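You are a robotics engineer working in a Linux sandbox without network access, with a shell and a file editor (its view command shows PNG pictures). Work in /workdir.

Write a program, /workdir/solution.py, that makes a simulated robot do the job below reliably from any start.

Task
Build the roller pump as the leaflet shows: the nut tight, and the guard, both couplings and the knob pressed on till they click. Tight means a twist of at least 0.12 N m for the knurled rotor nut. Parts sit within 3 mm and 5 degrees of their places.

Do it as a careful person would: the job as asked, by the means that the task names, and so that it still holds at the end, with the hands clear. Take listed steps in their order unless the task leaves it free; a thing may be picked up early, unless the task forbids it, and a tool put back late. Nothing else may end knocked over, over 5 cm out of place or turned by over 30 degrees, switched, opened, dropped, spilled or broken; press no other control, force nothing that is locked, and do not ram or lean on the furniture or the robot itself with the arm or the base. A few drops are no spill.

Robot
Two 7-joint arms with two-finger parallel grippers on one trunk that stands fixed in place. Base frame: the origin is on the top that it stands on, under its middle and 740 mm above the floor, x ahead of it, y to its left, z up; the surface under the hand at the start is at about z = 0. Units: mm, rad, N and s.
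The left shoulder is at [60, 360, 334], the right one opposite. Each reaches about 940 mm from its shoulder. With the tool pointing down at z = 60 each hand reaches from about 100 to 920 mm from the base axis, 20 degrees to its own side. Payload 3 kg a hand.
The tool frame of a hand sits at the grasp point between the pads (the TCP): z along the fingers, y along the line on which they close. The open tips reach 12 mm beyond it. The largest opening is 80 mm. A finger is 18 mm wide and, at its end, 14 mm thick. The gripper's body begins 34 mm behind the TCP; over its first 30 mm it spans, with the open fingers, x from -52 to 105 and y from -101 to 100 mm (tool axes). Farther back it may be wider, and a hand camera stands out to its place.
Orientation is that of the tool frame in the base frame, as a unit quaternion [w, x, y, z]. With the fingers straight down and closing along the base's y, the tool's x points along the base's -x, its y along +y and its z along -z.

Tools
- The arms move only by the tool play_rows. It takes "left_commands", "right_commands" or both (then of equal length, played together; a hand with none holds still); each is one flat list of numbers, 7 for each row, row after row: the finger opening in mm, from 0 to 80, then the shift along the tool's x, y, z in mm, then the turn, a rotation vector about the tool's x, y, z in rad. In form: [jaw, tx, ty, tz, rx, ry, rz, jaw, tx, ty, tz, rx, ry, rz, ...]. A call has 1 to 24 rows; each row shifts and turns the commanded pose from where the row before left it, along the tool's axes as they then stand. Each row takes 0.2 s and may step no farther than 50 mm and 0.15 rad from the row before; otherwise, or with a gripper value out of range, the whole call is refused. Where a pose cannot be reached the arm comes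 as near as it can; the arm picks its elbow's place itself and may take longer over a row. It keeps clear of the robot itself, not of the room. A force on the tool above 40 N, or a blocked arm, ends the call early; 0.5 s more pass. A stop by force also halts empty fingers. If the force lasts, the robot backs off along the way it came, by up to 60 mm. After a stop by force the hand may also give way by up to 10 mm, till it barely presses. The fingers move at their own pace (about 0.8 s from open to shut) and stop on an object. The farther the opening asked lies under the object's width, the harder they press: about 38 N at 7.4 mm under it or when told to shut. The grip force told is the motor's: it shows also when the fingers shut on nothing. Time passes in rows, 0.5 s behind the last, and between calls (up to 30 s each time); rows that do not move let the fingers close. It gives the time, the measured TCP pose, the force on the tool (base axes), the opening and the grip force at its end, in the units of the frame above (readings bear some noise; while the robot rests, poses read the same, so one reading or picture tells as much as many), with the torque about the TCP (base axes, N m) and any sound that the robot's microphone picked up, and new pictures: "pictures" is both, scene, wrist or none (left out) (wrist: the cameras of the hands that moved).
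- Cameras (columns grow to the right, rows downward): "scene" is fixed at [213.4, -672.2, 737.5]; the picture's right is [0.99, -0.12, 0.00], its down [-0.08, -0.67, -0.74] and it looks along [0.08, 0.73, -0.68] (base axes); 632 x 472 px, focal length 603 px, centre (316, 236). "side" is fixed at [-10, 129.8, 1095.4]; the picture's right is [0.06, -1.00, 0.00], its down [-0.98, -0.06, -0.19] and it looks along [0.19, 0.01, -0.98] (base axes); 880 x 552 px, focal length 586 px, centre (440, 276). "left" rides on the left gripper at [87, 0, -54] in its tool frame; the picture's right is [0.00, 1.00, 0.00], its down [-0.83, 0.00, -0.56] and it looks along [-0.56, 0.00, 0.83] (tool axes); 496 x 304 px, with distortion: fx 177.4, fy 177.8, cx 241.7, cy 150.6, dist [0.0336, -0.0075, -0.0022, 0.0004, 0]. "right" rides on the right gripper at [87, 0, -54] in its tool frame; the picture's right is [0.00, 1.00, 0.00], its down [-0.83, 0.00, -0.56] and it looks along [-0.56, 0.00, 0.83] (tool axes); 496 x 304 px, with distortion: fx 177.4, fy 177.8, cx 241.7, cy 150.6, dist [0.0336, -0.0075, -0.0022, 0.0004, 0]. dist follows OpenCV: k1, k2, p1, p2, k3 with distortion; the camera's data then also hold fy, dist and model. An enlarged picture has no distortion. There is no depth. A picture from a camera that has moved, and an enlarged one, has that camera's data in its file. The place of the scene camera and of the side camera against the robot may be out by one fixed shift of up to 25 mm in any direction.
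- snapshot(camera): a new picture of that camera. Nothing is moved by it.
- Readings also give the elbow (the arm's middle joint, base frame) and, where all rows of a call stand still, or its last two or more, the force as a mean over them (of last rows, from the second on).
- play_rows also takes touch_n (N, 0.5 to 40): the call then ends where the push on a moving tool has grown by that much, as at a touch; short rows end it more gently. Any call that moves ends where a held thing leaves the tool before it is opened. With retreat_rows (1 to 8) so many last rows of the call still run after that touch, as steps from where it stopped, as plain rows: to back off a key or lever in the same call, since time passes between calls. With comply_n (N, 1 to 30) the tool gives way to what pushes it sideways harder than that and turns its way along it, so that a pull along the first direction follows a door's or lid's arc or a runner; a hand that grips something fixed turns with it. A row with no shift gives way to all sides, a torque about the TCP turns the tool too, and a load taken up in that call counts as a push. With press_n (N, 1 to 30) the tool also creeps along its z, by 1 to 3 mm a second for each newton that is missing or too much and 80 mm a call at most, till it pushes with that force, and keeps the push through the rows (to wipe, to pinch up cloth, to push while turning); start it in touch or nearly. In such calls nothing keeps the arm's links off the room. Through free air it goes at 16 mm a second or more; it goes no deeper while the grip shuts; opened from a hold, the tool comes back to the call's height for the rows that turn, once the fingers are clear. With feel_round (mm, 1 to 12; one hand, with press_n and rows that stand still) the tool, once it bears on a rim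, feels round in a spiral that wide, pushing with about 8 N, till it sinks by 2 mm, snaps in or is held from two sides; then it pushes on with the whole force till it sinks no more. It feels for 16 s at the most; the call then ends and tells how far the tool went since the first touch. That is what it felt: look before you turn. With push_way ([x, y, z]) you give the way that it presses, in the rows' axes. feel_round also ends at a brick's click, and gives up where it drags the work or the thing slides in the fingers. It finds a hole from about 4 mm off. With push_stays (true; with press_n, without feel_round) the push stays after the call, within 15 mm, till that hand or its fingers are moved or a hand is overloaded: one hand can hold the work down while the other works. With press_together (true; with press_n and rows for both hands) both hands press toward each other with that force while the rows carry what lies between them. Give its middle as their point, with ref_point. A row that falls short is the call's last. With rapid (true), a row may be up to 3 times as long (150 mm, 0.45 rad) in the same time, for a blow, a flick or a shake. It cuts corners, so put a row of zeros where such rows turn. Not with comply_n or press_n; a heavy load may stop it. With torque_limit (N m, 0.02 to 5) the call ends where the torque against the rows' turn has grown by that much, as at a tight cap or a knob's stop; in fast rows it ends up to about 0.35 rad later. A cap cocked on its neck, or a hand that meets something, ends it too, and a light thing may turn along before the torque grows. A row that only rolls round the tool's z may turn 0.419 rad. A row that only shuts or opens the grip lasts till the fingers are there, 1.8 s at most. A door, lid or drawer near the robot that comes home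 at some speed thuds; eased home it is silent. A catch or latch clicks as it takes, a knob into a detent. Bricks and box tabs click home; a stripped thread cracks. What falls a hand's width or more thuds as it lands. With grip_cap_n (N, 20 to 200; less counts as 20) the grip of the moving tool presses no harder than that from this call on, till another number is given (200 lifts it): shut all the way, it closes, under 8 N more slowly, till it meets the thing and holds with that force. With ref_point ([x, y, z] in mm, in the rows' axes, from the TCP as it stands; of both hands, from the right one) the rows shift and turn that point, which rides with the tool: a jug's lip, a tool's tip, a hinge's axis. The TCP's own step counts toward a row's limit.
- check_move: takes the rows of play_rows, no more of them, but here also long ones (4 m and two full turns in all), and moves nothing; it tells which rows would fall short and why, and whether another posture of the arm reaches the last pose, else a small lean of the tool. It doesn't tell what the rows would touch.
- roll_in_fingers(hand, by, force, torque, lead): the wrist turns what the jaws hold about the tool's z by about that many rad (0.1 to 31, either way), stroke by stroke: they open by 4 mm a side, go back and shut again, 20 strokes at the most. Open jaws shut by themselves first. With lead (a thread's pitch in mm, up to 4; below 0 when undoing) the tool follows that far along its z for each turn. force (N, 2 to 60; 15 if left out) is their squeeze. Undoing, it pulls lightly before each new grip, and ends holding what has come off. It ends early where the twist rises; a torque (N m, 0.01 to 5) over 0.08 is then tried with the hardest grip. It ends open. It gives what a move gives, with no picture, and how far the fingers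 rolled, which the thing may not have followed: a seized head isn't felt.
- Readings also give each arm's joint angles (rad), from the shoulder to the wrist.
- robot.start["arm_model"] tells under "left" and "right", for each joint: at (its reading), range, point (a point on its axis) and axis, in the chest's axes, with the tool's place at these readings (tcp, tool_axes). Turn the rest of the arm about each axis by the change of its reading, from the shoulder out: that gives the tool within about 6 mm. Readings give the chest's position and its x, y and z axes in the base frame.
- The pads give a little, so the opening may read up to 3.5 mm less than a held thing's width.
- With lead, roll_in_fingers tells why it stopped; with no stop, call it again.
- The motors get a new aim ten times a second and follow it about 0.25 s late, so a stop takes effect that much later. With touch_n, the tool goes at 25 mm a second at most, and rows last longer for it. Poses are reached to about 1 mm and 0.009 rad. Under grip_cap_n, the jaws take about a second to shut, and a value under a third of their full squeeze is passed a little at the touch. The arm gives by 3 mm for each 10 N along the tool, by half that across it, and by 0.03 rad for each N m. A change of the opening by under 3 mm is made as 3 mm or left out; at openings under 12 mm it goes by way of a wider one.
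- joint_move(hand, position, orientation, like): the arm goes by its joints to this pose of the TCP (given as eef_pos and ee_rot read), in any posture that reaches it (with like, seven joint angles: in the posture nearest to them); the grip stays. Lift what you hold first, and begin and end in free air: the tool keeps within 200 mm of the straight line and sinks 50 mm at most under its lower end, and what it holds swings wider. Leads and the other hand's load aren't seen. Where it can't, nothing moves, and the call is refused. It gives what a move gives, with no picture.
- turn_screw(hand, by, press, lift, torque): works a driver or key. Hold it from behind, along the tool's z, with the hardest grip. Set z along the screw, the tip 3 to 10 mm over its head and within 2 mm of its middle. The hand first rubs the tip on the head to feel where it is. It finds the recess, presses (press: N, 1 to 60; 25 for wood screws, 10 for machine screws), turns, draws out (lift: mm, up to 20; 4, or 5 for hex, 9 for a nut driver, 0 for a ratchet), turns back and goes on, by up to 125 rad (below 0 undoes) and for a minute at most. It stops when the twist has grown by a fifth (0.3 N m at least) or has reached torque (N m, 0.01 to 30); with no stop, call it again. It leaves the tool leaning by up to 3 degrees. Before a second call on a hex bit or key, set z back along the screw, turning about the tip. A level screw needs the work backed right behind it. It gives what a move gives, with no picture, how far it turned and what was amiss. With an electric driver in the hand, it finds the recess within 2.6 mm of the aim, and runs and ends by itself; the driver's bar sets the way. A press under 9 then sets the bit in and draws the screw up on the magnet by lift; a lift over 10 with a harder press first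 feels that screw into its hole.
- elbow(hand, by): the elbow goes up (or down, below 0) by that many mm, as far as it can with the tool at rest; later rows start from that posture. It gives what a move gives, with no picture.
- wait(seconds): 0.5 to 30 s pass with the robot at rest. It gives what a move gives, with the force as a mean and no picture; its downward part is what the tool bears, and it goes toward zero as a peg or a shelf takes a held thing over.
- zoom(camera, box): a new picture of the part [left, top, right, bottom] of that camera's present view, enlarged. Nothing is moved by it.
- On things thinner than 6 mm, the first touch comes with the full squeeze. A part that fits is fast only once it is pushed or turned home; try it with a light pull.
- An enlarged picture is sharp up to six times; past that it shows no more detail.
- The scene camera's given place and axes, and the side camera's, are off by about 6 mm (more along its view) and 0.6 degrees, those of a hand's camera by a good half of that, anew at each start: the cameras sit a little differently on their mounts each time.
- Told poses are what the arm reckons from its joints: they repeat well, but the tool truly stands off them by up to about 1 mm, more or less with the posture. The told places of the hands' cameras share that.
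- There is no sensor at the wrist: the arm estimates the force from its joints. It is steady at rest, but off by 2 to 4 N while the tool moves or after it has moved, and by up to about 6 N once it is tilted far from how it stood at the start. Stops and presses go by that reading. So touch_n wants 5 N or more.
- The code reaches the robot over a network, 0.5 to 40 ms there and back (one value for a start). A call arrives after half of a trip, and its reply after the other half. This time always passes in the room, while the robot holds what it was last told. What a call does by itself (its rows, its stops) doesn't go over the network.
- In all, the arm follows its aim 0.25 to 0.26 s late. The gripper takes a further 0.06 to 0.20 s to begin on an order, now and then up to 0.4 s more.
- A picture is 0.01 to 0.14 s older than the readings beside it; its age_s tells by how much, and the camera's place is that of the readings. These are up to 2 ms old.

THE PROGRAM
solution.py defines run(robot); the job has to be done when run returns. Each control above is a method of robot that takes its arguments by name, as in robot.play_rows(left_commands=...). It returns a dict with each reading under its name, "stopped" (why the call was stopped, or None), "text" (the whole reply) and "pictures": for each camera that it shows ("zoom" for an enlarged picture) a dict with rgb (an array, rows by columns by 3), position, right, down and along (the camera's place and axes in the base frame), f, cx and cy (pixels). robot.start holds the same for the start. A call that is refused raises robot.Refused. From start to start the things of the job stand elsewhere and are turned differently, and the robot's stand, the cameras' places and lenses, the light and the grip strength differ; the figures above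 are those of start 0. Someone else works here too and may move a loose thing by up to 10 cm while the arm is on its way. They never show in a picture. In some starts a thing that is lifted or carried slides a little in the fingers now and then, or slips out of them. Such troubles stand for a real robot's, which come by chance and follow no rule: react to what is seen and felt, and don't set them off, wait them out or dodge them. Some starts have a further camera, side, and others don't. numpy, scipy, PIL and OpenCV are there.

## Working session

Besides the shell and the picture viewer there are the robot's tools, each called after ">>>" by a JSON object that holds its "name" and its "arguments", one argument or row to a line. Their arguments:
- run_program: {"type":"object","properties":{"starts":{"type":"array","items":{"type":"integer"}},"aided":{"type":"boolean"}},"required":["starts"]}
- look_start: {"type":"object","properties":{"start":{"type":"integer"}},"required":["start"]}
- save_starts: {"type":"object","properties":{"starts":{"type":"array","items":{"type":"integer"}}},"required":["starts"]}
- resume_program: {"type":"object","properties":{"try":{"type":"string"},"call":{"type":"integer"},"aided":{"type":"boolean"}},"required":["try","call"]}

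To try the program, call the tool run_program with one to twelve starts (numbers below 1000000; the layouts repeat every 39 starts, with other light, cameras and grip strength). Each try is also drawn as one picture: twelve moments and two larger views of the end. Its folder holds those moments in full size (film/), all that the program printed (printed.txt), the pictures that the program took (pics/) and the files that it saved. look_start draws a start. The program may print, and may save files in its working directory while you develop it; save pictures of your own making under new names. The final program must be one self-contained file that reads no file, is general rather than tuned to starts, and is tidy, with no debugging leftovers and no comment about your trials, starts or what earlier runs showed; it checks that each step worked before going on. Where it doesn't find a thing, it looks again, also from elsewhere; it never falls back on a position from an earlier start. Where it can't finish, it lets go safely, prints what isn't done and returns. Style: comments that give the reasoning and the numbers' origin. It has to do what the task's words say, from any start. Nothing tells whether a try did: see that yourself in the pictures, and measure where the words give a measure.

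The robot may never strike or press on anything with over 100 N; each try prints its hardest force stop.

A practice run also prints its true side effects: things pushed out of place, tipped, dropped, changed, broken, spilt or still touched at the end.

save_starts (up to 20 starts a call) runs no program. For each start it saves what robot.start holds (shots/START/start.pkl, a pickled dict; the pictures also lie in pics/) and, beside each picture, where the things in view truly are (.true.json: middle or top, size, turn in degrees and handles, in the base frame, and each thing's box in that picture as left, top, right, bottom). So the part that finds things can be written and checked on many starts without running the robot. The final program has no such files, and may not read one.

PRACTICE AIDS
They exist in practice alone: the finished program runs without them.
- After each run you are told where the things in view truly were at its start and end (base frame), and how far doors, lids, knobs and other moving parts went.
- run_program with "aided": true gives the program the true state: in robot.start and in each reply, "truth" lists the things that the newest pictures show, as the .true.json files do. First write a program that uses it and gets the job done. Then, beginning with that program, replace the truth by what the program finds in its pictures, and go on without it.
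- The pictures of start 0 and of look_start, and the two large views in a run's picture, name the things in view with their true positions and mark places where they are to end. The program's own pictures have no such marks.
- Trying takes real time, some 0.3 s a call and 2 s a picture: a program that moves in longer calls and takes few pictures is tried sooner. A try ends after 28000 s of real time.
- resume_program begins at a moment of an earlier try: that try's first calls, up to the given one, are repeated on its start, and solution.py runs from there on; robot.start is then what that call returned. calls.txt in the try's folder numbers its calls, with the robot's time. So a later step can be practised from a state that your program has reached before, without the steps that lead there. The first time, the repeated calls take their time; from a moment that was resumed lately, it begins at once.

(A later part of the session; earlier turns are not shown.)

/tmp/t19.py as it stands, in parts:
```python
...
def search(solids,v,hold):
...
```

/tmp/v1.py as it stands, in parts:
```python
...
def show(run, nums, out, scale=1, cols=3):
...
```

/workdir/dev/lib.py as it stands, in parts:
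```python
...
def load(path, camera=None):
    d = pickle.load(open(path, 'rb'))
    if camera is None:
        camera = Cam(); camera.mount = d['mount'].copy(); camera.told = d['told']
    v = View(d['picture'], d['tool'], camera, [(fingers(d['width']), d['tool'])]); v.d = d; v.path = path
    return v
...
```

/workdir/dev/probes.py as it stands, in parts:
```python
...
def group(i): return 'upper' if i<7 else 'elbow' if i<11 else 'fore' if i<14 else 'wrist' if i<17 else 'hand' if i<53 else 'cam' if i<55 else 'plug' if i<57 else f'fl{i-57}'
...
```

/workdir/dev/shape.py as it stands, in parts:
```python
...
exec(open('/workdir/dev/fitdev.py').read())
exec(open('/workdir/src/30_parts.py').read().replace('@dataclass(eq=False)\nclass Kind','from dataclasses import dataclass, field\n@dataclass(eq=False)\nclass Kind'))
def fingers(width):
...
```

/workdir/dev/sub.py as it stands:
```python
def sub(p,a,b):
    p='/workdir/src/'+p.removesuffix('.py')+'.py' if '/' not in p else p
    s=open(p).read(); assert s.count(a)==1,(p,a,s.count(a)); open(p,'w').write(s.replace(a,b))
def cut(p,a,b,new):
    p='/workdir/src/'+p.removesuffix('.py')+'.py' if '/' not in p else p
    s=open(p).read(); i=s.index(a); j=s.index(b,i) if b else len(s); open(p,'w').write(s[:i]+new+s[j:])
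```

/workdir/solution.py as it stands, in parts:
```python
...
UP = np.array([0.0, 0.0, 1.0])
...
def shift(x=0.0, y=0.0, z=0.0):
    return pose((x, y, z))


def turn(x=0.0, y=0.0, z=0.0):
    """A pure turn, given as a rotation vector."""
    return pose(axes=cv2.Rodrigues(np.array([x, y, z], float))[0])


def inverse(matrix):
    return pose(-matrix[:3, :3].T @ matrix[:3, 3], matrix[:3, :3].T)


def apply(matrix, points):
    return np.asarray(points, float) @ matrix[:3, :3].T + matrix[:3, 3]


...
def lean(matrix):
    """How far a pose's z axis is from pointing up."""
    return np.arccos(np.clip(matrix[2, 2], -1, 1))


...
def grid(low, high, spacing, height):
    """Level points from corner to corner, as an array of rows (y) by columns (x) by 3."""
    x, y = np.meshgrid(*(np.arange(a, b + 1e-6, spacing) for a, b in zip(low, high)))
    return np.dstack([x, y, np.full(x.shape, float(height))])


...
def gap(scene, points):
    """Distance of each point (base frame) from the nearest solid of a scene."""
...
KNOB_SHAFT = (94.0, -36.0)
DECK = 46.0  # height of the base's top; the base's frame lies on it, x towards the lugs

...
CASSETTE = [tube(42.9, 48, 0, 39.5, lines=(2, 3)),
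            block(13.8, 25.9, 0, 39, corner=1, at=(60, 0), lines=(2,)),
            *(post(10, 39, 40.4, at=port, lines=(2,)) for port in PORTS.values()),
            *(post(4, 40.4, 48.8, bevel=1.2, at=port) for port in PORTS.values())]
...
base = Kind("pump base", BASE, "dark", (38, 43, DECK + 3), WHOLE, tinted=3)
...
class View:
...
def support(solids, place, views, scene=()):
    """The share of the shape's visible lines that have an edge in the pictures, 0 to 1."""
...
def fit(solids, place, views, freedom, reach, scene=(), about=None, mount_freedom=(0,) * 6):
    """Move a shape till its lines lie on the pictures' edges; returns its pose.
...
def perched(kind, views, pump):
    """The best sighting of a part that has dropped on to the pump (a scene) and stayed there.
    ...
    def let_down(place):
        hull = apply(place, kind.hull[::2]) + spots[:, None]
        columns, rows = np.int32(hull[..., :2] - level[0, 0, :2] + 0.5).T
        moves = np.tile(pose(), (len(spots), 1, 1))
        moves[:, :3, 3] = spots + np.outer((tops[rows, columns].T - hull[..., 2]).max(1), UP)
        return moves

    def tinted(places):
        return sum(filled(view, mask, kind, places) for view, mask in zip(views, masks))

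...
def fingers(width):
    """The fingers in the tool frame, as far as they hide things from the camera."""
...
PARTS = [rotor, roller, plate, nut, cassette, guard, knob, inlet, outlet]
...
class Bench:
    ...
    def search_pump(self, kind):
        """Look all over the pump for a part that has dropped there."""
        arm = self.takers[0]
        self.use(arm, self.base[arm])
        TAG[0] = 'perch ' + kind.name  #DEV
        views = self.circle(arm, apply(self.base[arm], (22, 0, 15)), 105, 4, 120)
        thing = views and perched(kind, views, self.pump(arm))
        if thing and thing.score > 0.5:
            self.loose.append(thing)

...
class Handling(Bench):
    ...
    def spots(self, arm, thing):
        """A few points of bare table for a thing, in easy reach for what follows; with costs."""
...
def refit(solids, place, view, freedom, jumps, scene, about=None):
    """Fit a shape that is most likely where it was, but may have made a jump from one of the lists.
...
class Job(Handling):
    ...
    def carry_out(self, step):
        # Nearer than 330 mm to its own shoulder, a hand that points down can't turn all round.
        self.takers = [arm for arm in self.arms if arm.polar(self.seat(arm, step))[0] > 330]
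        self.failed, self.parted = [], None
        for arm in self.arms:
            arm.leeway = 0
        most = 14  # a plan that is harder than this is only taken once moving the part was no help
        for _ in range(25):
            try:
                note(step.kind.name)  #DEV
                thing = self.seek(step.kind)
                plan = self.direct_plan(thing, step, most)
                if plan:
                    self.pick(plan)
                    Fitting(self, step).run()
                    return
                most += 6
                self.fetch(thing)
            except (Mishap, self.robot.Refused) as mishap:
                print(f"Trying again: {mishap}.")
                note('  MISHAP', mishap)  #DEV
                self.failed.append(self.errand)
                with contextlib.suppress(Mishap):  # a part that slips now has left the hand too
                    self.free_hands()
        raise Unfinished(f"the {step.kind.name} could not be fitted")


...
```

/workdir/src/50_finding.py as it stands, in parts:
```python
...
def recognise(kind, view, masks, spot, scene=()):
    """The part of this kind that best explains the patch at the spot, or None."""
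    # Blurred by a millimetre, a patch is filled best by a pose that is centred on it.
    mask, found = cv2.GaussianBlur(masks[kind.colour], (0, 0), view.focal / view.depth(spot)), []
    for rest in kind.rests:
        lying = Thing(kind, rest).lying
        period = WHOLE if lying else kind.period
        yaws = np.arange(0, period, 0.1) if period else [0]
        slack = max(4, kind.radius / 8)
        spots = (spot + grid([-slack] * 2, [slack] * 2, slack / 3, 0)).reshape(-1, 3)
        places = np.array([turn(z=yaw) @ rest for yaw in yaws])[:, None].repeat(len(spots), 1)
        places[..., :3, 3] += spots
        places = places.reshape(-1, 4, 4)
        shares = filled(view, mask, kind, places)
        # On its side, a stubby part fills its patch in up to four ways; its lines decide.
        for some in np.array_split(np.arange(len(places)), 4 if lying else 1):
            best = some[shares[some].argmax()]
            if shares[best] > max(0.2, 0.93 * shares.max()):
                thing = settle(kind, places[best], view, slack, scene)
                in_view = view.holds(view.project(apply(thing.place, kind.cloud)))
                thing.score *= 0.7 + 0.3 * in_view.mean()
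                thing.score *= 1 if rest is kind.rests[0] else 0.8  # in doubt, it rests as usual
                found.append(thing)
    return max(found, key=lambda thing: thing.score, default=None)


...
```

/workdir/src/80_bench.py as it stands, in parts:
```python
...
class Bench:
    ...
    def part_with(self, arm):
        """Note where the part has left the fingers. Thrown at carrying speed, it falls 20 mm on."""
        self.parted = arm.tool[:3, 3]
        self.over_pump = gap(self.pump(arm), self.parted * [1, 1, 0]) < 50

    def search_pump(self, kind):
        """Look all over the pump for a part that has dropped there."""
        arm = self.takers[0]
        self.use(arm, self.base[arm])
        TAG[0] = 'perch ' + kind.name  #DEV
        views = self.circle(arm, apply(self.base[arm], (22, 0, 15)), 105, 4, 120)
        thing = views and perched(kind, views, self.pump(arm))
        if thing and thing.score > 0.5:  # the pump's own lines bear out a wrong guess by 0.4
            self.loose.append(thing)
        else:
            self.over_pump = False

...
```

```bash
cd /workdir; export OMP_NUM_THREADS=1; cat > /tmp/e3.py <<'EOF'
exec(open('/workdir/dev/sub.py').read())
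sub('50_finding','''        # On its side, a stubby part fills its patch in up to four ways; its lines decide.
        for some in np.array_split(np.arange(len(places)), 4 if lying else 1):
''','''        # A roller is as long as it is thick, so only its lines tell which way it lies.
        for some in np.array_split(np.arange(len(places)), 4 if lying and kind is roller else 1):
''')
sub('95_job','range(25)','range(16)')
sub('80_bench','''        """Note where the part has left the fingers. Thrown at carrying speed, it falls 20 mm on."""
''','''        """Note where the part has left the fingers; a slip is told up to 50 mm farther on."""
''')
EOF
python3 /tmp/e3.py; cat > /tmp/t7.py <<'EOF'
exec(open('/workdir/dev/lib.py').read())
for d in sorted(glob.glob('runs/05[14]_start*')):
    if not os.path.exists(d+'/state11.pkl'): continue
    st=pickle.load(open(d+'/state08.pkl','rb'))
    cas=[p for nm,p,s in st['built'] if nm=='cassette'][0]
    kinds={k.name:k for k in [base,*PARTS]}
    n=[int(re.search(r' v(\d+)\]',l).group(1)) for l in open(d+'/log.txt') if '  check [' in l]
    for k in n:
        dd=pickle.load(open(f'{d}/v{k:03d}.pkl','rb'))
        if dd['tag']!='check guard': continue
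        v=load(f'{d}/v{k:03d}.pkl'); b=st['base'][0 if v.d['side']=='left' else 1]; kind=guard
        scene=[(kinds[n].solids,b@q) for n,q,s in st['built'] if n!='cassette']
        P=b@cas; seat=shift(z=35.2); old=shift(*(dd['place'][:3,3]-(P@seat)[:3,3]))@P
        def insp(H):
            o=H@seat; gate=4.3
            jumps=[[shift(z=z) for z in np.arange(-3,gate,0.5)]]
            tip,slants=shift(*(shift(z=gate)@o)[:3,3]),grid((-0.3,-0.3),(0.3,0.3),0.05,0)
            jumps.append([tip@turn(*s)@inverse(tip)@r for s in slants.reshape(-1,3) for r in jumps[0][::2]])
            pl,sc=refit(kind.solids,o,v,(0.3,0.3,2,0.02,0.02,0),jumps,scene+[(CASSETTE,H)])
            return f'z{(inverse(o)@pl)[2,3]:5.2f} l{np.degrees(lean(pl)):4.1f} s{sc:.2f}'
        sc2=scene+[(kind.solids,P@seat)]
        places=[fit(CASSETTE,s,[v],(0.7,0.7,0.3,0,0,0.003),1.5,sc2) for s in (old,P)]
        sup=[support(CASSETTE,q,[v],sc2) for q in places]; H=places[int(np.argmax(sup))]
        print(d[5:],'old',insp(old),'| new',insp(H),(H-old)[:3,3],np.round(sup,2))
EOF
python3 /tmp/t7.py; python3 dev/build.py final; python3 dev/mock.py 0 | tail -2; grep -nE "DEV|note\(|TAG|STATE|DUMP" solution.py | grep -v "self.note\|def note" ; rm -rf src_v11; cp -r src src_v11; sed -n '/^def perched/,/^def distinct/p' solution.py
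```

```text
051_start54 old z 0.08 l 0.2 s0.93 | new z-0.13 l 0.1 s0.93 [ 0.21 -0.41 -0.02] [0.79 0.78]
051_start58 old z 1.62 l 0.8 s0.77 | new z 0.24 l 0.2 s0.88 [-0.79 -0.88  0.06] [0.76 0.76]
054_start78 old z 0.46 l 0.5 s0.88 | new z-0.25 l 0.0 s0.90 [-0.4  -0.72  0.02] [0.74 0.73]
054_start79 old z-0.18 l 0.2 s0.80 | new z-0.00 l 0.1 s0.81 [ 0.28  0.14 -0.01] [0.72 0.7 ]
054_start84 old z-0.31 l 0.2 s0.92 | new z-0.24 l 0.2 s0.92 [0.39 0.01 0.01] [0.78 0.79]
054_start86 old z 0.02 l 0.3 s0.95 | new z-0.02 l 0.4 s0.95 [ 0.36 -0.26  0.04] [0.8 0.8]
054_start87 old z-0.04 l 0.2 s0.90 | new z-0.11 l 0.1 s0.90 [-0.34  0.06 -0.03] [0.74 0.73]
unused: ['belief', 'best', 'facing', 'farthest', 'let_down', 'line', 'seen_in', 'strain', 'taking']
long lines: [] lines 2188
Stopped: the pump's base was not found. Not fitted: rotor, roller, roller, roller, roller, plate, nut, cassette, guard, knob, outlet coupling, inlet coupling.
mock ok 15
def perched(kind, views, pump):
    """The best sighting of a part that has dropped on to the pump (a scene) and stayed there.

    It is let down on the pump's relief, at every spot and in every attitude.
    """
    def let_down(place):
        hull = apply(place, kind.hull[::2]) + spots[:, None]
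        columns, rows = np.int32(hull[..., :2] - level[0, 0, :2] + 0.5).T
        moves = np.tile(pose(), (len(spots), 1, 1))
        moves[:, :3, 3] = spots + np.outer((tops[rows, columns].T - hull[..., 2]).max(1), UP)
        return moves

    def tinted(places):
        return sum(filled(view, mask, kind, places) for view, mask in zip(views, masks))

    middle, spacing = apply(pump[0][1], (22, 0, 0)), 1 + kind.radius / 10
    level = grid(middle[:2] - 300, middle[:2] + 300, 1, 0)
    tops, masks = relief(pump, level), [colours(view, pump)[kind.colour] for view in views]
    spots = grid((-130, -130), (130, 130), spacing, 0).reshape(-1, 3)
    spots = spots[gap(pump, middle + spots - 10 * UP) < kind.radius]
    starts = [shift(*middle) @ kind.resting(turned) for turned in attitudes(kind)]
    shares = tinted(let_down(starts[0]) @ starts[0])
    spots, guesses = spots[shares >= shares.max() / 2], []
    for start in starts:
        moves = let_down(start)
        merits = tinted(moves @ start) + 2 * sum(
            outlined(kind.solids, start, moves, view, spacing * 0.7) for view in views)
        guesses.append((merits.max(), moves[merits.argmax()] @ start))
    found = []
    for _, place in sorted(guesses, key=lambda guess: -guess[0])[:12]:
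        for reach in (2 * spacing, spacing):
            place = fit(kind.solids, place, views, (4, 4, 4, 0.2, 0.2, 0.2 * bool(kind.period)),
                        reach, pump, about=place @ shift(z=kind.height / 2))
        found.append(Thing(kind, place, support(kind.solids, place, views, pump)))
    return max(found, key=lambda thing: thing.score)


def distinct(things):
```

```bash
cd /workdir; export OMP_NUM_THREADS=1; cat > /tmp/e4.py <<'EOF'
exec(open('/workdir/dev/sub.py').read())
sub('50_finding','''    def let_down(place):
''','''    def let_down(place):
        """The shifts that bring the part from that pose to rest at each of the spots."""
''')
sub('50_finding','''    middle, spacing = apply(pump[0][1], (22, 0, 0)), 1 + kind.radius / 10
''','''    # The spots are as coarse as the attitudes, whose steps move the part's rim by about as much.
    middle, spacing = apply(pump[0][1], BOX_MIDDLE), 1 + kind.radius / 10
''')
sub('50_finding','''    shares = tinted(let_down(starts[0]) @ starts[0])
''','''    shares = tinted(let_down(starts[0]) @ starts[0])  # its colour rules out most spots at once
''')
sub('80_bench','''apply(self.base[arm], (22, 0, 15)), 105, 4, 120)''','''apply(self.base[arm], BOX_MIDDLE) + 15 * UP, 105, 4, 120)''')
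sub('80_bench','''  # the pump's own lines bear out a wrong guess by 0.4''','''  # the pump's own lines partly bear out a wrong guess''')
sub('30_parts','''DECK = 46.0  # height''','''BOX_MIDDLE = (22, 0, 0)
DECK = 46.0  # height''')
EOF
python3 /tmp/e4.py; python3 dev/build.py final; python3 dev/mock.py 0 | tail -1; cat src/00_head.py; cat > /tmp/t8.py <<'EOF'
exec(open('/workdir/dev/lib.py').read())
run='054_start81'
st=pickle.load(open(f'runs/{run}/state05.pkl','rb'))
kinds={k.name:k for k in [base,*PARTS]}
pump=[(kinds[n].solids,st['base'][0]@q) for n,q,s in st['built']]
views=[load(f'runs/{run}/v{n:03d}.pkl') for n in (88,94)]
th=perched(guard,views,pump); print(th.middle,th.score, gap(pump,np.array([274.6,-28.6,126.3])*[1,1,0])<50, gap(pump,np.array([400,-28.6,126.3])*[1,1,0])<50)
EOF
python3 /tmp/t8.py; rm -rf src_v11; cp -r src src_v11; md5sum solution.py
```

```text
unused: ['belief', 'best', 'facing', 'farthest', 'let_down', 'line', 'seen_in', 'strain', 'taking']
long lines: [] lines 2191
mock ok 15
"""Builds the roller pump of the leaflet with two arms and their hand cameras."""

import contextlib
import functools
import itertools
import re
from dataclasses import dataclass

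import cv2
import numpy as np
from scipy.spatial.distance import cdist
from scipy.spatial.transform import Rotation


[279.56 -29.5   81.29] 0.3153937039017135 True False
309defa0fb329b43b2562d9f73e525bd  solution.py
```

>>> {"name": "run_program", "arguments": {
  "starts": [90,92,96]
}}

```text
start 90: the program ran to its end; ended at 1443 s after 844 calls; force stops 0; side effects: none; picture: runs/056_start90/film.png
truly, at the start (base frame, mm): pump rotor middle [240.0, 276.0, 16.0], turned 117.0 degrees; nylon roller middle [414.0, 202.0, 9.0], turned -83.0 degrees; nylon roller middle [197.0, 107.0, 9.0], turned -134.0 degrees; nylon roller middle [362.0, 118.0, 9.0], turned -64.0 degrees; nylon roller middle [425.0, 109.0, 9.0], turned -94.0 degrees; rotor plate middle [387.0, 22.0, 4.0], turned 64.0 degrees; hose cassette middle [215.0, -255.0, 25.0], turned 146.0 degrees; knurled rotor nut middle [367.0, 202.0, 7.0], turned -128.0 degrees; rotor guard middle [303.0, -470.0, 12.0], turned 96.0 degrees; inlet coupling middle [375.0, -61.0, 9.0], turned -32.0 degrees; outlet coupling middle [340.0, -221.0, 9.0], turned 45.0 degrees; speed knob middle [422.0, -308.0, 9.0], turned 109.0 degrees; pump leaflet middle [615.0, -46.0, 133.0], turned -90.0 degrees
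truly, at the end (base frame, mm): pump rotor middle [275.0, -28.0, 64.0], turned -179.0 degrees; nylon roller middle [291.0, -11.0, 65.0], turned 177.0 degrees; nylon roller middle [258.0, -11.0, 65.0], turned 135.0 degrees; nylon roller middle [258.0, -45.0, 65.0], turned -124.0 degrees; nylon roller middle [292.0, -44.0, 65.0], turned -49.0 degrees; rotor plate middle [275.0, -27.0, 78.0], turned -90.0 degrees; hose cassette middle [275.0, -42.0, 71.0], turned -90.0 degrees; knurled rotor nut middle [275.0, -28.0, 90.0], turned -115.0 degrees; rotor guard middle [275.0, -29.0, 93.0], turned 171.0 degrees; inlet coupling middle [259.0, -90.0, 101.0], turned -151.0 degrees; outlet coupling middle [290.0, -90.0, 102.0], turned -15.0 degrees; speed knob middle [239.0, -122.0, 57.0], turned 103.0 degrees; pond sample flask middle [190.0, -805.0, 9.0], turned -86.0 degrees; meter chassis middle [275.0, 750.0, 32.0], turned -90.0 degrees; filtered sample flask middle [290.0, -805.0, 9.0], turned -95.0 degrees; meter cover middle [405.0, 750.0, 23.0], turned -90.0 degrees
truly, parts that move: white sample box inner wall turns from 90 (shut) to 0 (open) degrees: -0 at the start, -0 to -0 on the way, -0 at the end; white sample box wall top turns from 90 (shut) to 0 (open) degrees: -0 at the start, -0 to -0 on the way, -0 at the end
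Trying again: the rotor slipped out of the fingers.
Trying again: the roller was not between the fingers.

start 92: the program ran to its end; ended at 1072 s after 638 calls; force stops 0; side effects: none; picture: runs/056_start92/film.png
truly, at the start (base frame, mm): pump rotor middle [204.0, 200.0, 16.0], turned -18.0 degrees; nylon roller middle [326.0, 156.0, 9.0], turned 114.0 degrees; nylon roller middle [457.0, 78.0, 9.0], turned 64.0 degrees; nylon roller middle [384.0, 155.0, 9.0], turned 133.0 degrees; nylon roller middle [85.0, 48.0, 9.0], turned -128.0 degrees; rotor plate middle [282.0, 366.0, 4.0], turned 179.0 degrees; hose cassette middle [418.0, -109.0, 25.0], turned -135.0 degrees; knurled rotor nut middle [380.0, 2.0, 7.0], turned -105.0 degrees; rotor guard middle [142.0, -185.0, 12.0], turned -51.0 degrees; inlet coupling middle [258.0, -222.0, 9.0], turned -17.0 degrees; outlet coupling middle [430.0, -231.0, 9.0], turned 172.0 degrees; speed knob middle [303.0, -431.0, 9.0], turned 14.0 degrees; pump leaflet middle [619.0, -88.0, 133.0], turned -92.0 degrees; thumb nut middle [360.0, 455.0, 9.0], turned 90.0 degrees
truly, at the end (base frame, mm): pump rotor middle [275.0, -28.0, 64.0], turned -88.0 degrees; nylon roller middle [257.0, -11.0, 65.0], turned -19.0 degrees; nylon roller middle [291.0, -10.0, 65.0], turned -40.0 degrees; nylon roller middle [293.0, -44.0, 65.0], turned 162.0 degrees; nylon roller middle [259.0, -45.0, 65.0], turned 114.0 degrees; rotor plate middle [275.0, -27.0, 78.0], turned 90.0 degrees; hose cassette middle [275.0, -42.0, 71.0], turned -89.0 degrees; knurled rotor nut middle [275.0, -28.0, 90.0], turned -56.0 degrees; rotor guard middle [275.0, -29.0, 93.0], turned -21.0 degrees; inlet coupling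 middle [260.0, -90.0, 101.0], turned -176.0 degrees; outlet coupling middle [291.0, -90.0, 101.0], turned -59.0 degrees; speed knob middle [239.0, -122.0, 57.0], turned 148.0 degrees; pond sample flask middle [190.0, -805.0, 9.0], turned -86.0 degrees; meter chassis middle [275.0, 750.0, 32.0], turned -90.0 degrees; filtered sample flask middle [290.0, -805.0, 9.0], turned -95.0 degrees; meter cover middle [405.0, 750.0, 23.0], turned -90.0 degrees
truly, parts that move: white sample box inner wall turns from 90 (shut) to 0 (open) degrees: -0 at the start, -0 to -0 on the way, -0 at the end; white sample box wall top turns from 90 (shut) to 0 (open) degrees: -0 at the start, -0 to -0 on the way, -0 at the end

start 96: the program ran to its end; ended at 915 s after 577 calls; force stops 0; side effects: none; picture: runs/056_start96/film.png
truly, at the start (base frame, mm): pump rotor middle [339.0, 247.0, 16.0], turned 129.0 degrees; nylon roller middle [330.0, 126.0, 9.0], turned 169.0 degrees; nylon roller middle [141.0, -31.0, 9.0], turned -136.0 degrees; nylon roller middle [439.0, 300.0, 9.0], turned -150.0 degrees; nylon roller middle [180.0, -91.0, 9.0], turned -159.0 degrees; rotor plate middle [399.0, 137.0, 4.0], turned -29.0 degrees; hose cassette middle [404.0, -25.0, 25.0], turned 98.0 degrees; knurled rotor nut middle [258.0, 129.0, 7.0], turned 86.0 degrees; rotor guard middle [405.0, -203.0, 12.0], turned -116.0 degrees; inlet coupling middle [469.0, -307.0, 9.0], turned -7.0 degrees; outlet coupling middle [512.0, -369.0, 9.0], turned 110.0 degrees; speed knob middle [354.0, -378.0, 9.0], turned -11.0 degrees; pump leaflet middle [615.0, -46.0, 133.0], turned -89.0 degrees; thumb nut middle [360.0, 455.0, 9.0], turned 90.0 degrees; reading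 knob middle [435.0, 540.0, 9.0], turned 90.0 degrees
truly, at the end (base frame, mm): pump rotor middle [275.0, -28.0, 64.0], turned 1.0 degrees; nylon roller middle [258.0, -11.0, 65.0], turned -119.0 degrees; nylon roller middle [292.0, -44.0, 65.0], turned 164.0 degrees; nylon roller middle [259.0, -44.0, 65.0], turned 120.0 degrees; rotor plate middle [276.0, -27.0, 78.0], turned -89.0 degrees; hose cassette middle [276.0, -40.0, 71.0], turned -90.0 degrees; knurled rotor nut middle [275.0, -28.0, 90.0], turned 60.0 degrees; rotor guard middle [276.0, -27.0, 93.0], turned -87.0 degrees; inlet coupling middle [260.0, -88.0, 102.0], turned 86.0 degrees; outlet coupling middle [291.0, -88.0, 101.0], turned -46.0 degrees; speed knob middle [239.0, -122.0, 57.0], turned 19.0 degrees; pond sample flask middle [190.0, -805.0, 9.0], turned -86.0 degrees; filtered sample flask middle [290.0, -805.0, 9.0], turned -95.0 degrees; white sample box inner wall middle [240.0, -932.0, 2.0], turned to -0.0 degrees (shut 90.0, open 0.0)
truly, parts that move: white sample box left front ear turns from 90 (shut) to 0 (open) degrees: -0 at the start, -0 to -0 on the way, -0 at the end; white sample box inner wall turns from 90 (shut) to 0 (open) degrees: -0 at the start, -0 to -0 on the way, -0 at the end
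Trying again: the inlet coupling is not where it was seen.
Trying again: the inlet coupling does not lie as it seemed to.
```

```bash
cd /workdir; ps aux --sort=-%cpu | head -4 | cut -c1-150; uptime; for d in runs/056_start*; do stat -c '%y %n' $d/solution.py $d/film.png; done; python3 -c "
import cv2; im=cv2.imread('runs/056_start96/film.png'); print(im.shape)"
```

```text
USER       PID %CPU %MEM    VSZ   RSS TTY      STAT START   TIME COMMAND
root         1  0.3  0.3  67172 15096 ?        S<Ll Dec25   4:35 /process_api --firecracker-init --addr 0.0.0.0:2024 --max-ws-buffer-size 32768 --bloc
root      4757  0.3  0.0      0     0 ?        I    Dec25   3:56 [kdamond.0]
 02:17:58 up 21:23,  0 users,  load average: 0.12, 0.11, 0.20
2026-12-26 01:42:18.659234235 +0000 runs/056_start90/solution.py
1970-01-01 00:00:00.000000000 +0000 runs/056_start90/film.png
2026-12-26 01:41:47.829968774 +0000 runs/056_start92/solution.py
1970-01-01 00:00:00.000000000 +0000 runs/056_start92/film.png
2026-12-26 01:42:17.250432567 +0000 runs/056_start96/solution.py
1970-01-01 00:00:00.000000000 +0000 runs/056_start96/film.png
(1000, 1280, 3)
```

View /workdir/runs/056_start96/film.png

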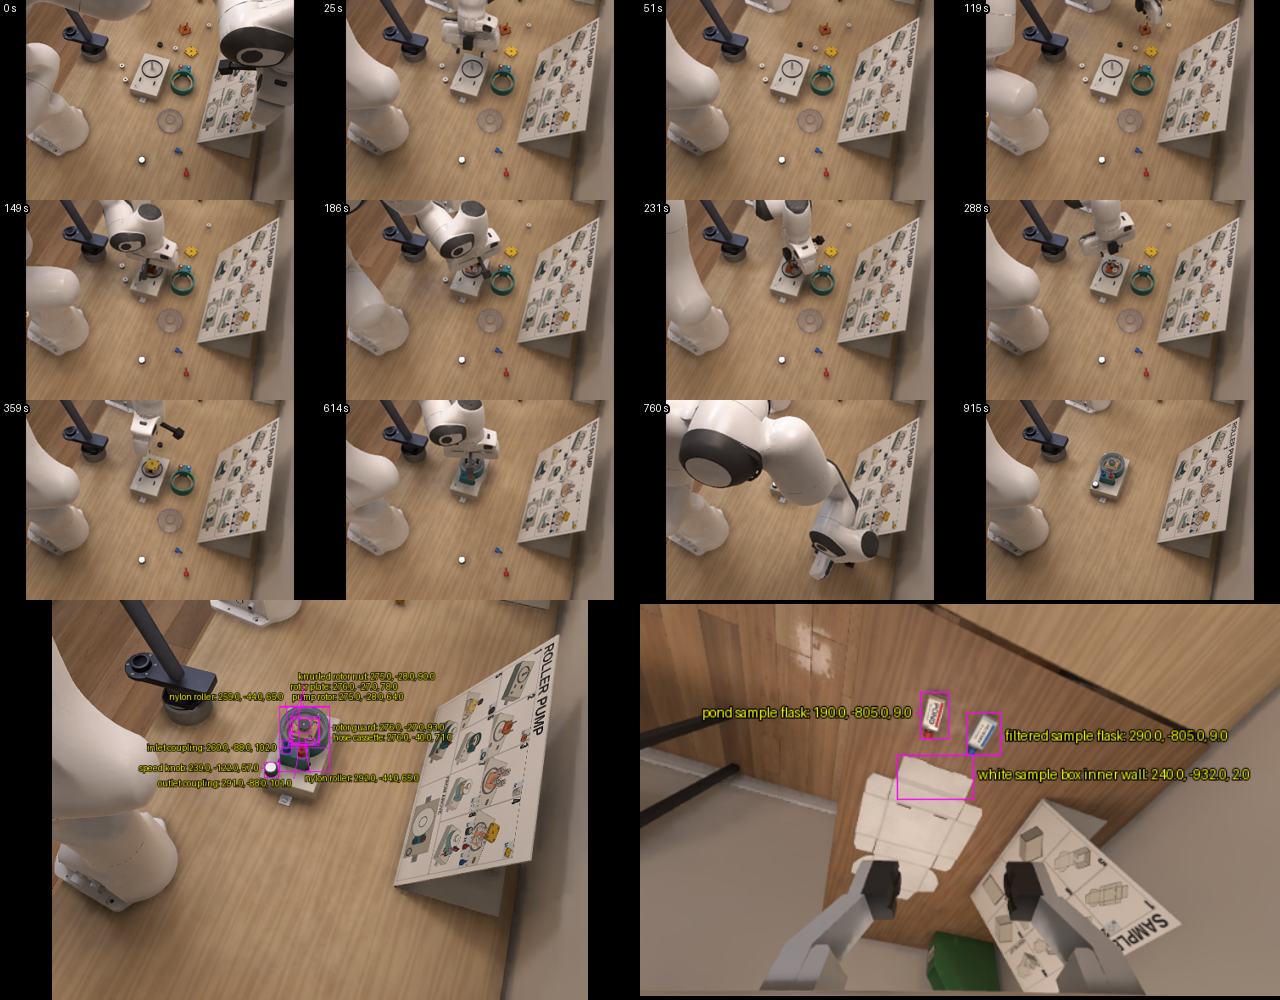

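>>> {"name": "run_program", "arguments": {
  "starts": [98,108,113,115,116,128]
}}

```text
start 98: the program ran to its end; ended at 2476 s after 1943 calls; force stops 0; side effects: none; picture: runs/057_start98/film.png
truly, at the start (base frame, mm): pump rotor middle [163.0, 76.0, 16.0], turned 88.0 degrees; nylon roller middle [348.0, 477.0, 9.0], turned 65.0 degrees; nylon roller middle [178.0, 201.0, 9.0], turned -154.0 degrees; nylon roller middle [95.0, 197.0, 9.0], turned -128.0 degrees; nylon roller middle [375.0, 233.0, 9.0], turned -130.0 degrees; rotor plate middle [191.0, 371.0, 4.0], turned 28.0 degrees; hose cassette middle [303.0, 382.0, 25.0], turned 92.0 degrees; knurled rotor nut middle [425.0, 413.0, 7.0], turned -83.0 degrees; rotor guard middle [214.0, -107.0, 12.0], turned -133.0 degrees; inlet coupling middle [193.0, 250.0, 9.0], turned 52.0 degrees; outlet coupling middle [299.0, -244.0, 9.0], turned -44.0 degrees; speed knob middle [488.0, -178.0, 9.0], turned 28.0 degrees; pump leaflet middle [574.0, 199.0, 133.0], turned -90.0 degrees; thumb nut middle [360.0, 655.0, 9.0], turned 90.0 degrees; reading knob middle [435.0, 740.0, 9.0], turned 90.0 degrees; thumb nut middle [360.0, 720.0, 9.0], turned 90.0 degrees
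truly, at the end (base frame, mm): pump rotor middle [275.0, 172.0, 64.0], turned -180.0 degrees; nylon roller middle [292.0, 189.0, 65.0], turned 106.0 degrees; nylon roller middle [292.0, 155.0, 65.0], turned -2.0 degrees; nylon roller middle [259.0, 189.0, 65.0], turned -69.0 degrees; nylon roller middle [259.0, 155.0, 65.0], turned 95.0 degrees; rotor plate middle [276.0, 171.0, 78.0], turned -180.0 degrees; hose cassette middle [275.0, 160.0, 71.0], turned -90.0 degrees; knurled rotor nut middle [275.0, 172.0, 90.0], turned -111.0 degrees; rotor guard middle [276.0, 173.0, 93.0], turned -74.0 degrees; inlet coupling middle [193.0, 250.0, 9.0], turned 52.0 degrees; outlet coupling middle [291.0, 112.0, 101.0], turned -29.0 degrees; speed knob middle [239.0, 78.0, 57.0], turned 44.0 degrees; main board middle [275.0, 775.0, 25.0], turned -90.0 degrees; white sample box wall top middle [240.0, -764.0, 2.0], turned to -0.0 degrees (shut 90.0, open 0.0); white sample box inner wall middle [240.0, -732.0, 2.0], turned to -0.0 degrees (shut 90.0, open 0.0); white sample box front wall middle [240.0, -797.0, 2.0], turned to -0.0 degrees (shut 90.0, open 0.0)
truly, parts that move: white sample box inner wall turns from 90 (shut) to 0 (open) degrees: -0 at the start, -0 to -0 on the way, -0 at the end; white sample box wall top turns from 90 (shut) to 0 (open) degrees: -0 at the start, -0 to -0 on the way, -0 at the end; white sample box front wall turns from 90 (shut) to 0 (open) degrees: -0 at the start, -0 to -0 on the way, -0 at the end
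Trying again: the plate slipped out of the fingers.
Trying again: the cassette does not lie as it seemed to.
Trying again: the guard could not be reached.
Trying again: the inlet coupling is not where it was seen.
Trying again: the inlet coupling was not between the fingers.
Trying again: the inlet coupling was not between the fingers.
Trying again: the inlet coupling was not between the fingers.
Trying again: the inlet coupling was not between the fingers.
Trying again: the inlet coupling is not where it was seen.
Trying again: the inlet coupling could not be reached.
Trying again: the inlet coupling could not be reached.
Trying again: the inlet coupling could not be reached.
Trying again: the inlet coupling could not be reached.
Trying again: the inlet coupling could not be reached.
Trying again: the inlet coupling could not be reached.
Trying again: the inlet coupling could not be reached.
Trying again: the inlet coupling is where no hand can get at it.
Trying again: the inlet coupling is not where it was seen.
Trying again: the inlet coupling is where no hand can get at it.
Stopped: the inlet coupling could not be fitted. Not fitted: inlet coupling.

start 108: the program ran to its end; ended at 948 s after 631 calls; force stops 0; side effects: none; picture: runs/057_start108/film.png
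truly, at the start (base frame, mm): pump rotor middle [102.0, 172.0, 16.0], turned -16.0 degrees; nylon roller middle [328.0, -155.0, 9.0], turned -26.0 degrees; nylon roller middle [242.0, -173.0, 9.0], turned 115.0 degrees; nylon roller middle [449.0, 230.0, 9.0], turned -64.0 degrees; nylon roller middle [185.0, 311.0, 9.0], turned -149.0 degrees; rotor plate middle [414.0, 154.0, 4.0], turned 136.0 degrees; hose cassette middle [423.0, -97.0, 25.0], turned -91.0 degrees; knurled rotor nut middle [398.0, 235.0, 7.0], turned -36.0 degrees; rotor guard middle [218.0, -266.0, 12.0], turned -75.0 degrees; inlet coupling middle [330.0, -226.0, 9.0], turned -32.0 degrees; outlet coupling middle [416.0, 47.0, 9.0], turned 20.0 degrees; speed knob middle [156.0, -102.0, 9.0], turned -60.0 degrees; pump leaflet middle [597.0, -10.0, 133.0], turned -88.0 degrees; thumb nut middle [360.0, 455.0, 9.0], turned 90.0 degrees; reading knob middle [435.0, 540.0, 9.0], turned 90.0 degrees; thumb nut middle [360.0, 520.0, 9.0], turned 90.0 degrees
truly, at the end (base frame, mm): pump rotor middle [275.0, -28.0, 64.0], turned 0.0 degrees; nylon roller middle [258.0, -45.0, 65.0], turned -101.0 degrees; nylon roller middle [291.0, -12.0, 65.0], turned -94.0 degrees; nylon roller middle [291.0, -45.0, 65.0], turned -35.0 degrees; nylon roller middle [257.0, -11.0, 65.0], turned 167.0 degrees; rotor plate middle [274.0, -29.0, 78.0], turned 90.0 degrees; hose cassette middle [276.0, -41.0, 71.0], turned -90.0 degrees; knurled rotor nut middle [275.0, -28.0, 90.0], turned -81.0 degrees; rotor guard middle [276.0, -28.0, 93.0], turned -44.0 degrees; inlet coupling middle [260.0, -88.0, 102.0], turned 87.0 degrees; outlet coupling middle [291.0, -89.0, 101.0], turned -46.0 degrees; speed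 knob middle [239.0, -122.0, 57.0], turned -156.0 degrees; pond sample flask middle [190.0, -805.0, 9.0], turned -86.0 degrees; meter chassis middle [275.0, 750.0, 32.0], turned -90.0 degrees; filtered sample flask middle [290.0, -805.0, 9.0], turned -95.0 degrees; meter cover middle [405.0, 750.0, 23.0], turned -90.0 degrees
Trying again: the inlet coupling is not where it was seen.

start 113: the program ran to its end; ended at 1010 s after 683 calls; force stops 0; side effects: none; picture: runs/057_start113/film.png
truly, at the start (base frame, mm): pump rotor middle [145.0, 199.0, 16.0], turned -95.0 degrees; nylon roller middle [76.0, 162.0, 9.0], turned -51.0 degrees; nylon roller middle [215.0, 311.0, 9.0], turned 14.0 degrees; nylon roller middle [209.0, 249.0, 9.0], turned -127.0 degrees; nylon roller middle [215.0, 193.0, 9.0], turned 137.0 degrees; rotor plate middle [346.0, 304.0, 4.0], turned -52.0 degrees; hose cassette middle [303.0, -66.0, 25.0], turned -84.0 degrees; knurled rotor nut middle [218.0, 142.0, 7.0], turned 154.0 degrees; rotor guard middle [65.0, -158.0, 12.0], turned 88.0 degrees; inlet coupling middle [252.0, -247.0, 9.0], turned 29.0 degrees; outlet coupling middle [203.0, -154.0, 9.0], turned 175.0 degrees; speed knob middle [156.0, -189.0, 9.0], turned 160.0 degrees; pump leaflet middle [514.0, -39.0, 133.0], turned -94.0 degrees
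truly, at the end (base frame, mm): pump rotor middle [175.0, 22.0, 64.0], turned 0.0 degrees; nylon roller middle [158.0, 6.0, 65.0], turned -111.0 degrees; nylon roller middle [191.0, 39.0, 65.0], turned 15.0 degrees; nylon roller middle [192.0, 5.0, 65.0], turned -113.0 degrees; nylon roller middle [158.0, 39.0, 65.0], turned -179.0 degrees; rotor plate middle [174.0, 23.0, 78.0], turned -180.0 degrees; hose cassette middle [176.0, 9.0, 71.0], turned -90.0 degrees; knurled rotor nut middle [175.0, 22.0, 90.0], turned -131.0 degrees; rotor guard middle [176.0, 22.0, 93.0], turned 73.0 degrees; inlet coupling middle [160.0, -38.0, 101.0], turned -90.0 degrees; outlet coupling middle [191.0, -39.0, 102.0], turned -42.0 degrees; speed knob middle [139.0, -72.0, 57.0], turned -168.0 degrees; meter cover middle [305.0, 800.0, 23.0], turned -90.0 degrees; filtered sample flask middle [190.0, -755.0, 9.0], turned -95.0 degrees; meter chassis middle [175.0, 800.0, 32.0], turned -90.0 degrees; battery pack middle [270.0, 640.0, 11.0], turned -85.0 degrees
Trying again: the cassette is not where it was seen.
Trying again: the inlet coupling does not lie as it seemed to.

start 115: the program ran to its end; ended at 996 s after 645 calls; force stops 0; side effects: none; picture: runs/057_start115/film.png
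truly, at the start (base frame, mm): pump rotor middle [345.0, 226.0, 16.0], turned -54.0 degrees; nylon roller middle [457.0, 355.0, 9.0], turned -153.0 degrees; nylon roller middle [412.0, 54.0, 9.0], turned -72.0 degrees; nylon roller middle [458.0, 288.0, 9.0], turned -22.0 degrees; nylon roller middle [219.0, 104.0, 9.0], turned -53.0 degrees; rotor plate middle [305.0, 313.0, 4.0], turned 113.0 degrees; hose cassette middle [421.0, -52.0, 25.0], turned -93.0 degrees; knurled rotor nut middle [336.0, 89.0, 7.0], turned 106.0 degrees; rotor guard middle [396.0, -255.0, 12.0], turned -8.0 degrees; inlet coupling middle [352.0, -404.0, 9.0], turned -34.0 degrees; outlet coupling middle [210.0, -174.0, 9.0], turned -134.0 degrees; speed knob middle [440.0, -154.0, 9.0], turned -120.0 degrees; pump leaflet middle [598.0, 28.0, 133.0], turned -93.0 degrees
truly, at the end (base frame, mm): pump rotor middle [275.0, -28.0, 64.0], turned -179.0 degrees; nylon roller middle [258.0, -11.0, 65.0], turned -165.0 degrees; nylon roller middle [292.0, -11.0, 65.0], turned 82.0 degrees; nylon roller middle [259.0, -45.0, 65.0], turned -106.0 degrees; nylon roller middle [293.0, -44.0, 65.0], turned -13.0 degrees; rotor plate middle [275.0, -28.0, 78.0], turned 90.0 degrees; hose cassette middle [276.0, -41.0, 71.0], turned -90.0 degrees; knurled rotor nut middle [275.0, -28.0, 90.0], turned -179.0 degrees; rotor guard middle [276.0, -28.0, 93.0], turned 37.0 degrees; inlet coupling middle [260.0, -89.0, 101.0], turned 27.0 degrees; outlet coupling middle [291.0, -89.0, 102.0], turned -45.0 degrees; speed knob middle [239.0, -122.0, 57.0], turned 166.0 degrees; pond sample flask middle [190.0, -805.0, 9.0], turned -86.0 degrees; meter chassis middle [275.0, 750.0, 32.0], turned -90.0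 degrees; filtered sample flask middle [290.0, -805.0, 9.0], turned -95.0 degrees; meter cover middle [405.0, 750.0, 23.0], turned -90.0 degrees
truly, parts that move: white sample box inner wall turns from 90 (shut) to 0 (open) degrees: -0 at the start, -0 to -0 on the way, -0 at the end
Trying again: the roller was not between the fingers.
Trying again: the roller slipped out of the fingers.
Trying again: the inlet coupling is not where it was seen.
Trying again: the inlet coupling does not lie as it seemed to.

start 116: the program ran to its end; ended at 917 s after 572 calls; force stops 0; side effects: none; picture: runs/057_start116/film.png
truly, at the start (base frame, mm): pump rotor middle [93.0, -37.0, 16.0], turned 60.0 degrees; nylon roller middle [170.0, 23.0, 9.0], turned 66.0 degrees; nylon roller middle [369.0, -103.0, 9.0], turned -168.0 degrees; nylon roller middle [328.0, 114.0, 9.0], turned -31.0 degrees; nylon roller middle [112.0, 207.0, 9.0], turned 78.0 degrees; rotor plate middle [319.0, 253.0, 4.0], turned -156.0 degrees; hose cassette middle [453.0, -48.0, 25.0], turned 89.0 degrees; knurled rotor nut middle [472.0, 89.0, 7.0], turned 175.0 degrees; rotor guard middle [235.0, -237.0, 12.0], turned -54.0 degrees; inlet coupling middle [501.0, -359.0, 9.0], turned -133.0 degrees; outlet coupling middle [360.0, -328.0, 9.0], turned -28.0 degrees; speed knob middle [433.0, -165.0, 9.0], turned -77.0 degrees; pump leaflet middle [619.0, -63.0, 133.0], turned -90.0 degrees
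truly, at the end (base frame, mm): pump rotor middle [275.0, -28.0, 64.0], turned -88.0 degrees; nylon roller middle [291.0, -10.0, 65.0], turned -38.0 degrees; nylon roller middle [258.0, -11.0, 65.0], turned -17.0 degrees; nylon roller middle [293.0, -44.0, 65.0], turned -1.0 degrees; nylon roller middle [259.0, -45.0, 65.0], turned 22.0 degrees; rotor plate middle [276.0, -28.0, 78.0], turned 90.0 degrees; hose cassette middle [276.0, -41.0, 71.0], turned -90.0 degrees; knurled rotor nut middle [275.0, -28.0, 90.0], turned -111.0 degrees; rotor guard middle [276.0, -28.0, 93.0], turned -24.0 degrees; inlet coupling middle [260.0, -89.0, 101.0], turned -12.0 degrees; outlet coupling middle [291.0, -89.0, 101.0], turned -32.0 degrees; speed knob middle [239.0, -122.0, 57.0], turned -62.0 degrees; pond sample flask middle [190.0, -805.0, 9.0], turned -86.0 degrees; meter chassis middle [275.0, 750.0, 32.0], turned -90.0 degrees; filtered sample flask middle [290.0, -805.0, 9.0], turned -95.0 degrees; optics block middle [286.0, 920.0, 10.0], turned -90.0 degrees
Trying again: the inlet coupling does not lie as it seemed to.

start 128: the program ran to its end; ended at 937 s after 589 calls; force stops 0; side effects: none; picture: runs/057_start128/film.png
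truly, at the start (base frame, mm): pump rotor middle [115.0, -151.0, 16.0], turned 17.0 degrees; nylon roller middle [339.0, 103.0, 9.0], turned -139.0 degrees; nylon roller middle [436.0, 213.0, 9.0], turned -176.0 degrees; nylon roller middle [279.0, 155.0, 9.0], turned 19.0 degrees; nylon roller middle [203.0, 244.0, 9.0], turned -8.0 degrees; rotor plate middle [370.0, 344.0, 4.0], turned 103.0 degrees; hose cassette middle [432.0, -58.0, 25.0], turned 72.0 degrees; knurled rotor nut middle [363.0, 170.0, 7.0], turned 89.0 degrees; rotor guard middle [302.0, -265.0, 12.0], turned -115.0 degrees; inlet coupling middle [395.0, 118.0, 9.0], turned 172.0 degrees; outlet coupling middle [487.0, -240.0, 9.0], turned 171.0 degrees; speed knob middle [453.0, -421.0, 9.0], turned -130.0 degrees; pump leaflet middle [622.0, -70.0, 133.0], turned -91.0 degrees; thumb nut middle [360.0, 455.0, 9.0], turned 90.0 degrees; reading knob middle [435.0, 540.0, 9.0], turned 90.0 degrees
truly, at the end (base frame, mm): pump rotor middle [275.0, -28.0, 64.0], turned 0.0 degrees; nylon roller middle [258.0, -44.0, 65.0], turned 160.0 degrees; nylon roller middle [291.0, -44.0, 65.0], turned -148.0 degrees; nylon roller middle [291.0, -11.0, 65.0], turned -27.0 degrees; nylon roller middle [258.0, -11.0, 65.0], turned -161.0 degrees; rotor plate middle [274.0, -27.0, 78.0], turned 0.0 degrees; hose cassette middle [275.0, -42.0, 71.0], turned -89.0 degrees; knurled rotor nut middle [275.0, -28.0, 90.0], turned 104.0 degrees; rotor guard middle [274.0, -29.0, 93.0], turned -114.0 degrees; inlet coupling middle [260.0, -90.0, 102.0], turned -52.0 degrees; outlet coupling middle [291.0, -89.0, 101.0], turned -60.0 degrees; speed knob middle [239.0, -122.0, 57.0], turned 124.0 degrees;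 pond sample flask middle [190.0, -805.0, 9.0], turned -86.0 degrees; filtered sample flask middle [290.0, -805.0, 9.0], turned -95.0 degrees; white sample box inner wall middle [240.0, -932.0, 2.0], turned to -0.0 degrees (shut 90.0, open 0.0); main board middle [275.0, 575.0, 25.0], turned -90.0 degrees
truly, parts that move: white sample box inner wall turns from 90 (shut) to 0 (open) degrees: -0 at the start, -0 to -0 on the way, -0 at the end
```

```bash
cd /workdir; ls runs/057_start98/pics | grep -c png; ls runs/057_start98/pics | tail -3; head -c 400 runs/057_start98/calls.txt; echo; ls runs/057_start98/pics/*.json | head -1 | xargs cat | head -c 500; echo; python3 - <<'EOF'
import glob, json, numpy as np, cv2
out=[]
for p in sorted(glob.glob('runs/057_start98/pics/*.json')):
    if p.endswith('.true.json'): continue
    d=json.load(open(p))
    if 'position' in d and d['position'][2]<230 and np.hypot(d['position'][0]-193,d['position'][1]-250)<170: out.append((p,d['position']))
print(len(out))
ims=[]
for p,pos in out[-16:]:
    im=cv2.imread(p[:-5]+'.png')
    if im is None: continue
    im=cv2.resize(im,(372,228)); cv2.putText(im,p.split('/')[-1][:-5]+' '+str(np.round(pos)),(3,14),0,0.45,(255,255,255),1); ims.append(im)
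ims+=[np.zeros((228,372,3),np.uint8)]*(16-len(ims))
cv2.imwrite('/tmp/show.png',np.vstack([np.hstack(ims[i:i+4]) for i in range(0,16,4)]))
EOF
```

```text
606
993_zoom.png
994_zoom.json
994_zoom.png
1 1.7 s play_rows
2 5.2 s play_rows
3 5.2 s check_move
4 6.9 s play_rows
5 6.9 s zoom
6 7.0 s zoom
7 7.0 s zoom
8 7.0 s zoom
9 7.1 s zoom
10 7.1 s check_move
11 8.8 s play_rows
12 8.8 s zoom
13 8.8 s zoom
14 8.8 s zoom
15 8.9 s zoom
16 8.9 s zoom
17 11.4 s play_rows
18 13.2 s joint_move
19 15.0 s joint_move
20 16.8 s joint_move
21 17.7 s play_rows
22 17.8 s check_move
23 20.3 s play_rows
24 20.3 s
{"position": [386.0, 491.8, 405.4], "right": [-0.001, 1.0, -0.0006], "down": [0.8269, 0.0012, 0.5623], "along": [0.5623, 0.0001, -0.8269], "f": 177.4, "cx": 241.7, "cy": 150.6, "fy": 177.8, "dist": [0.0336, -0.0075, -0.0022, 0.0004, 0], "model": "radial", "age_s": 0.046}
30
```

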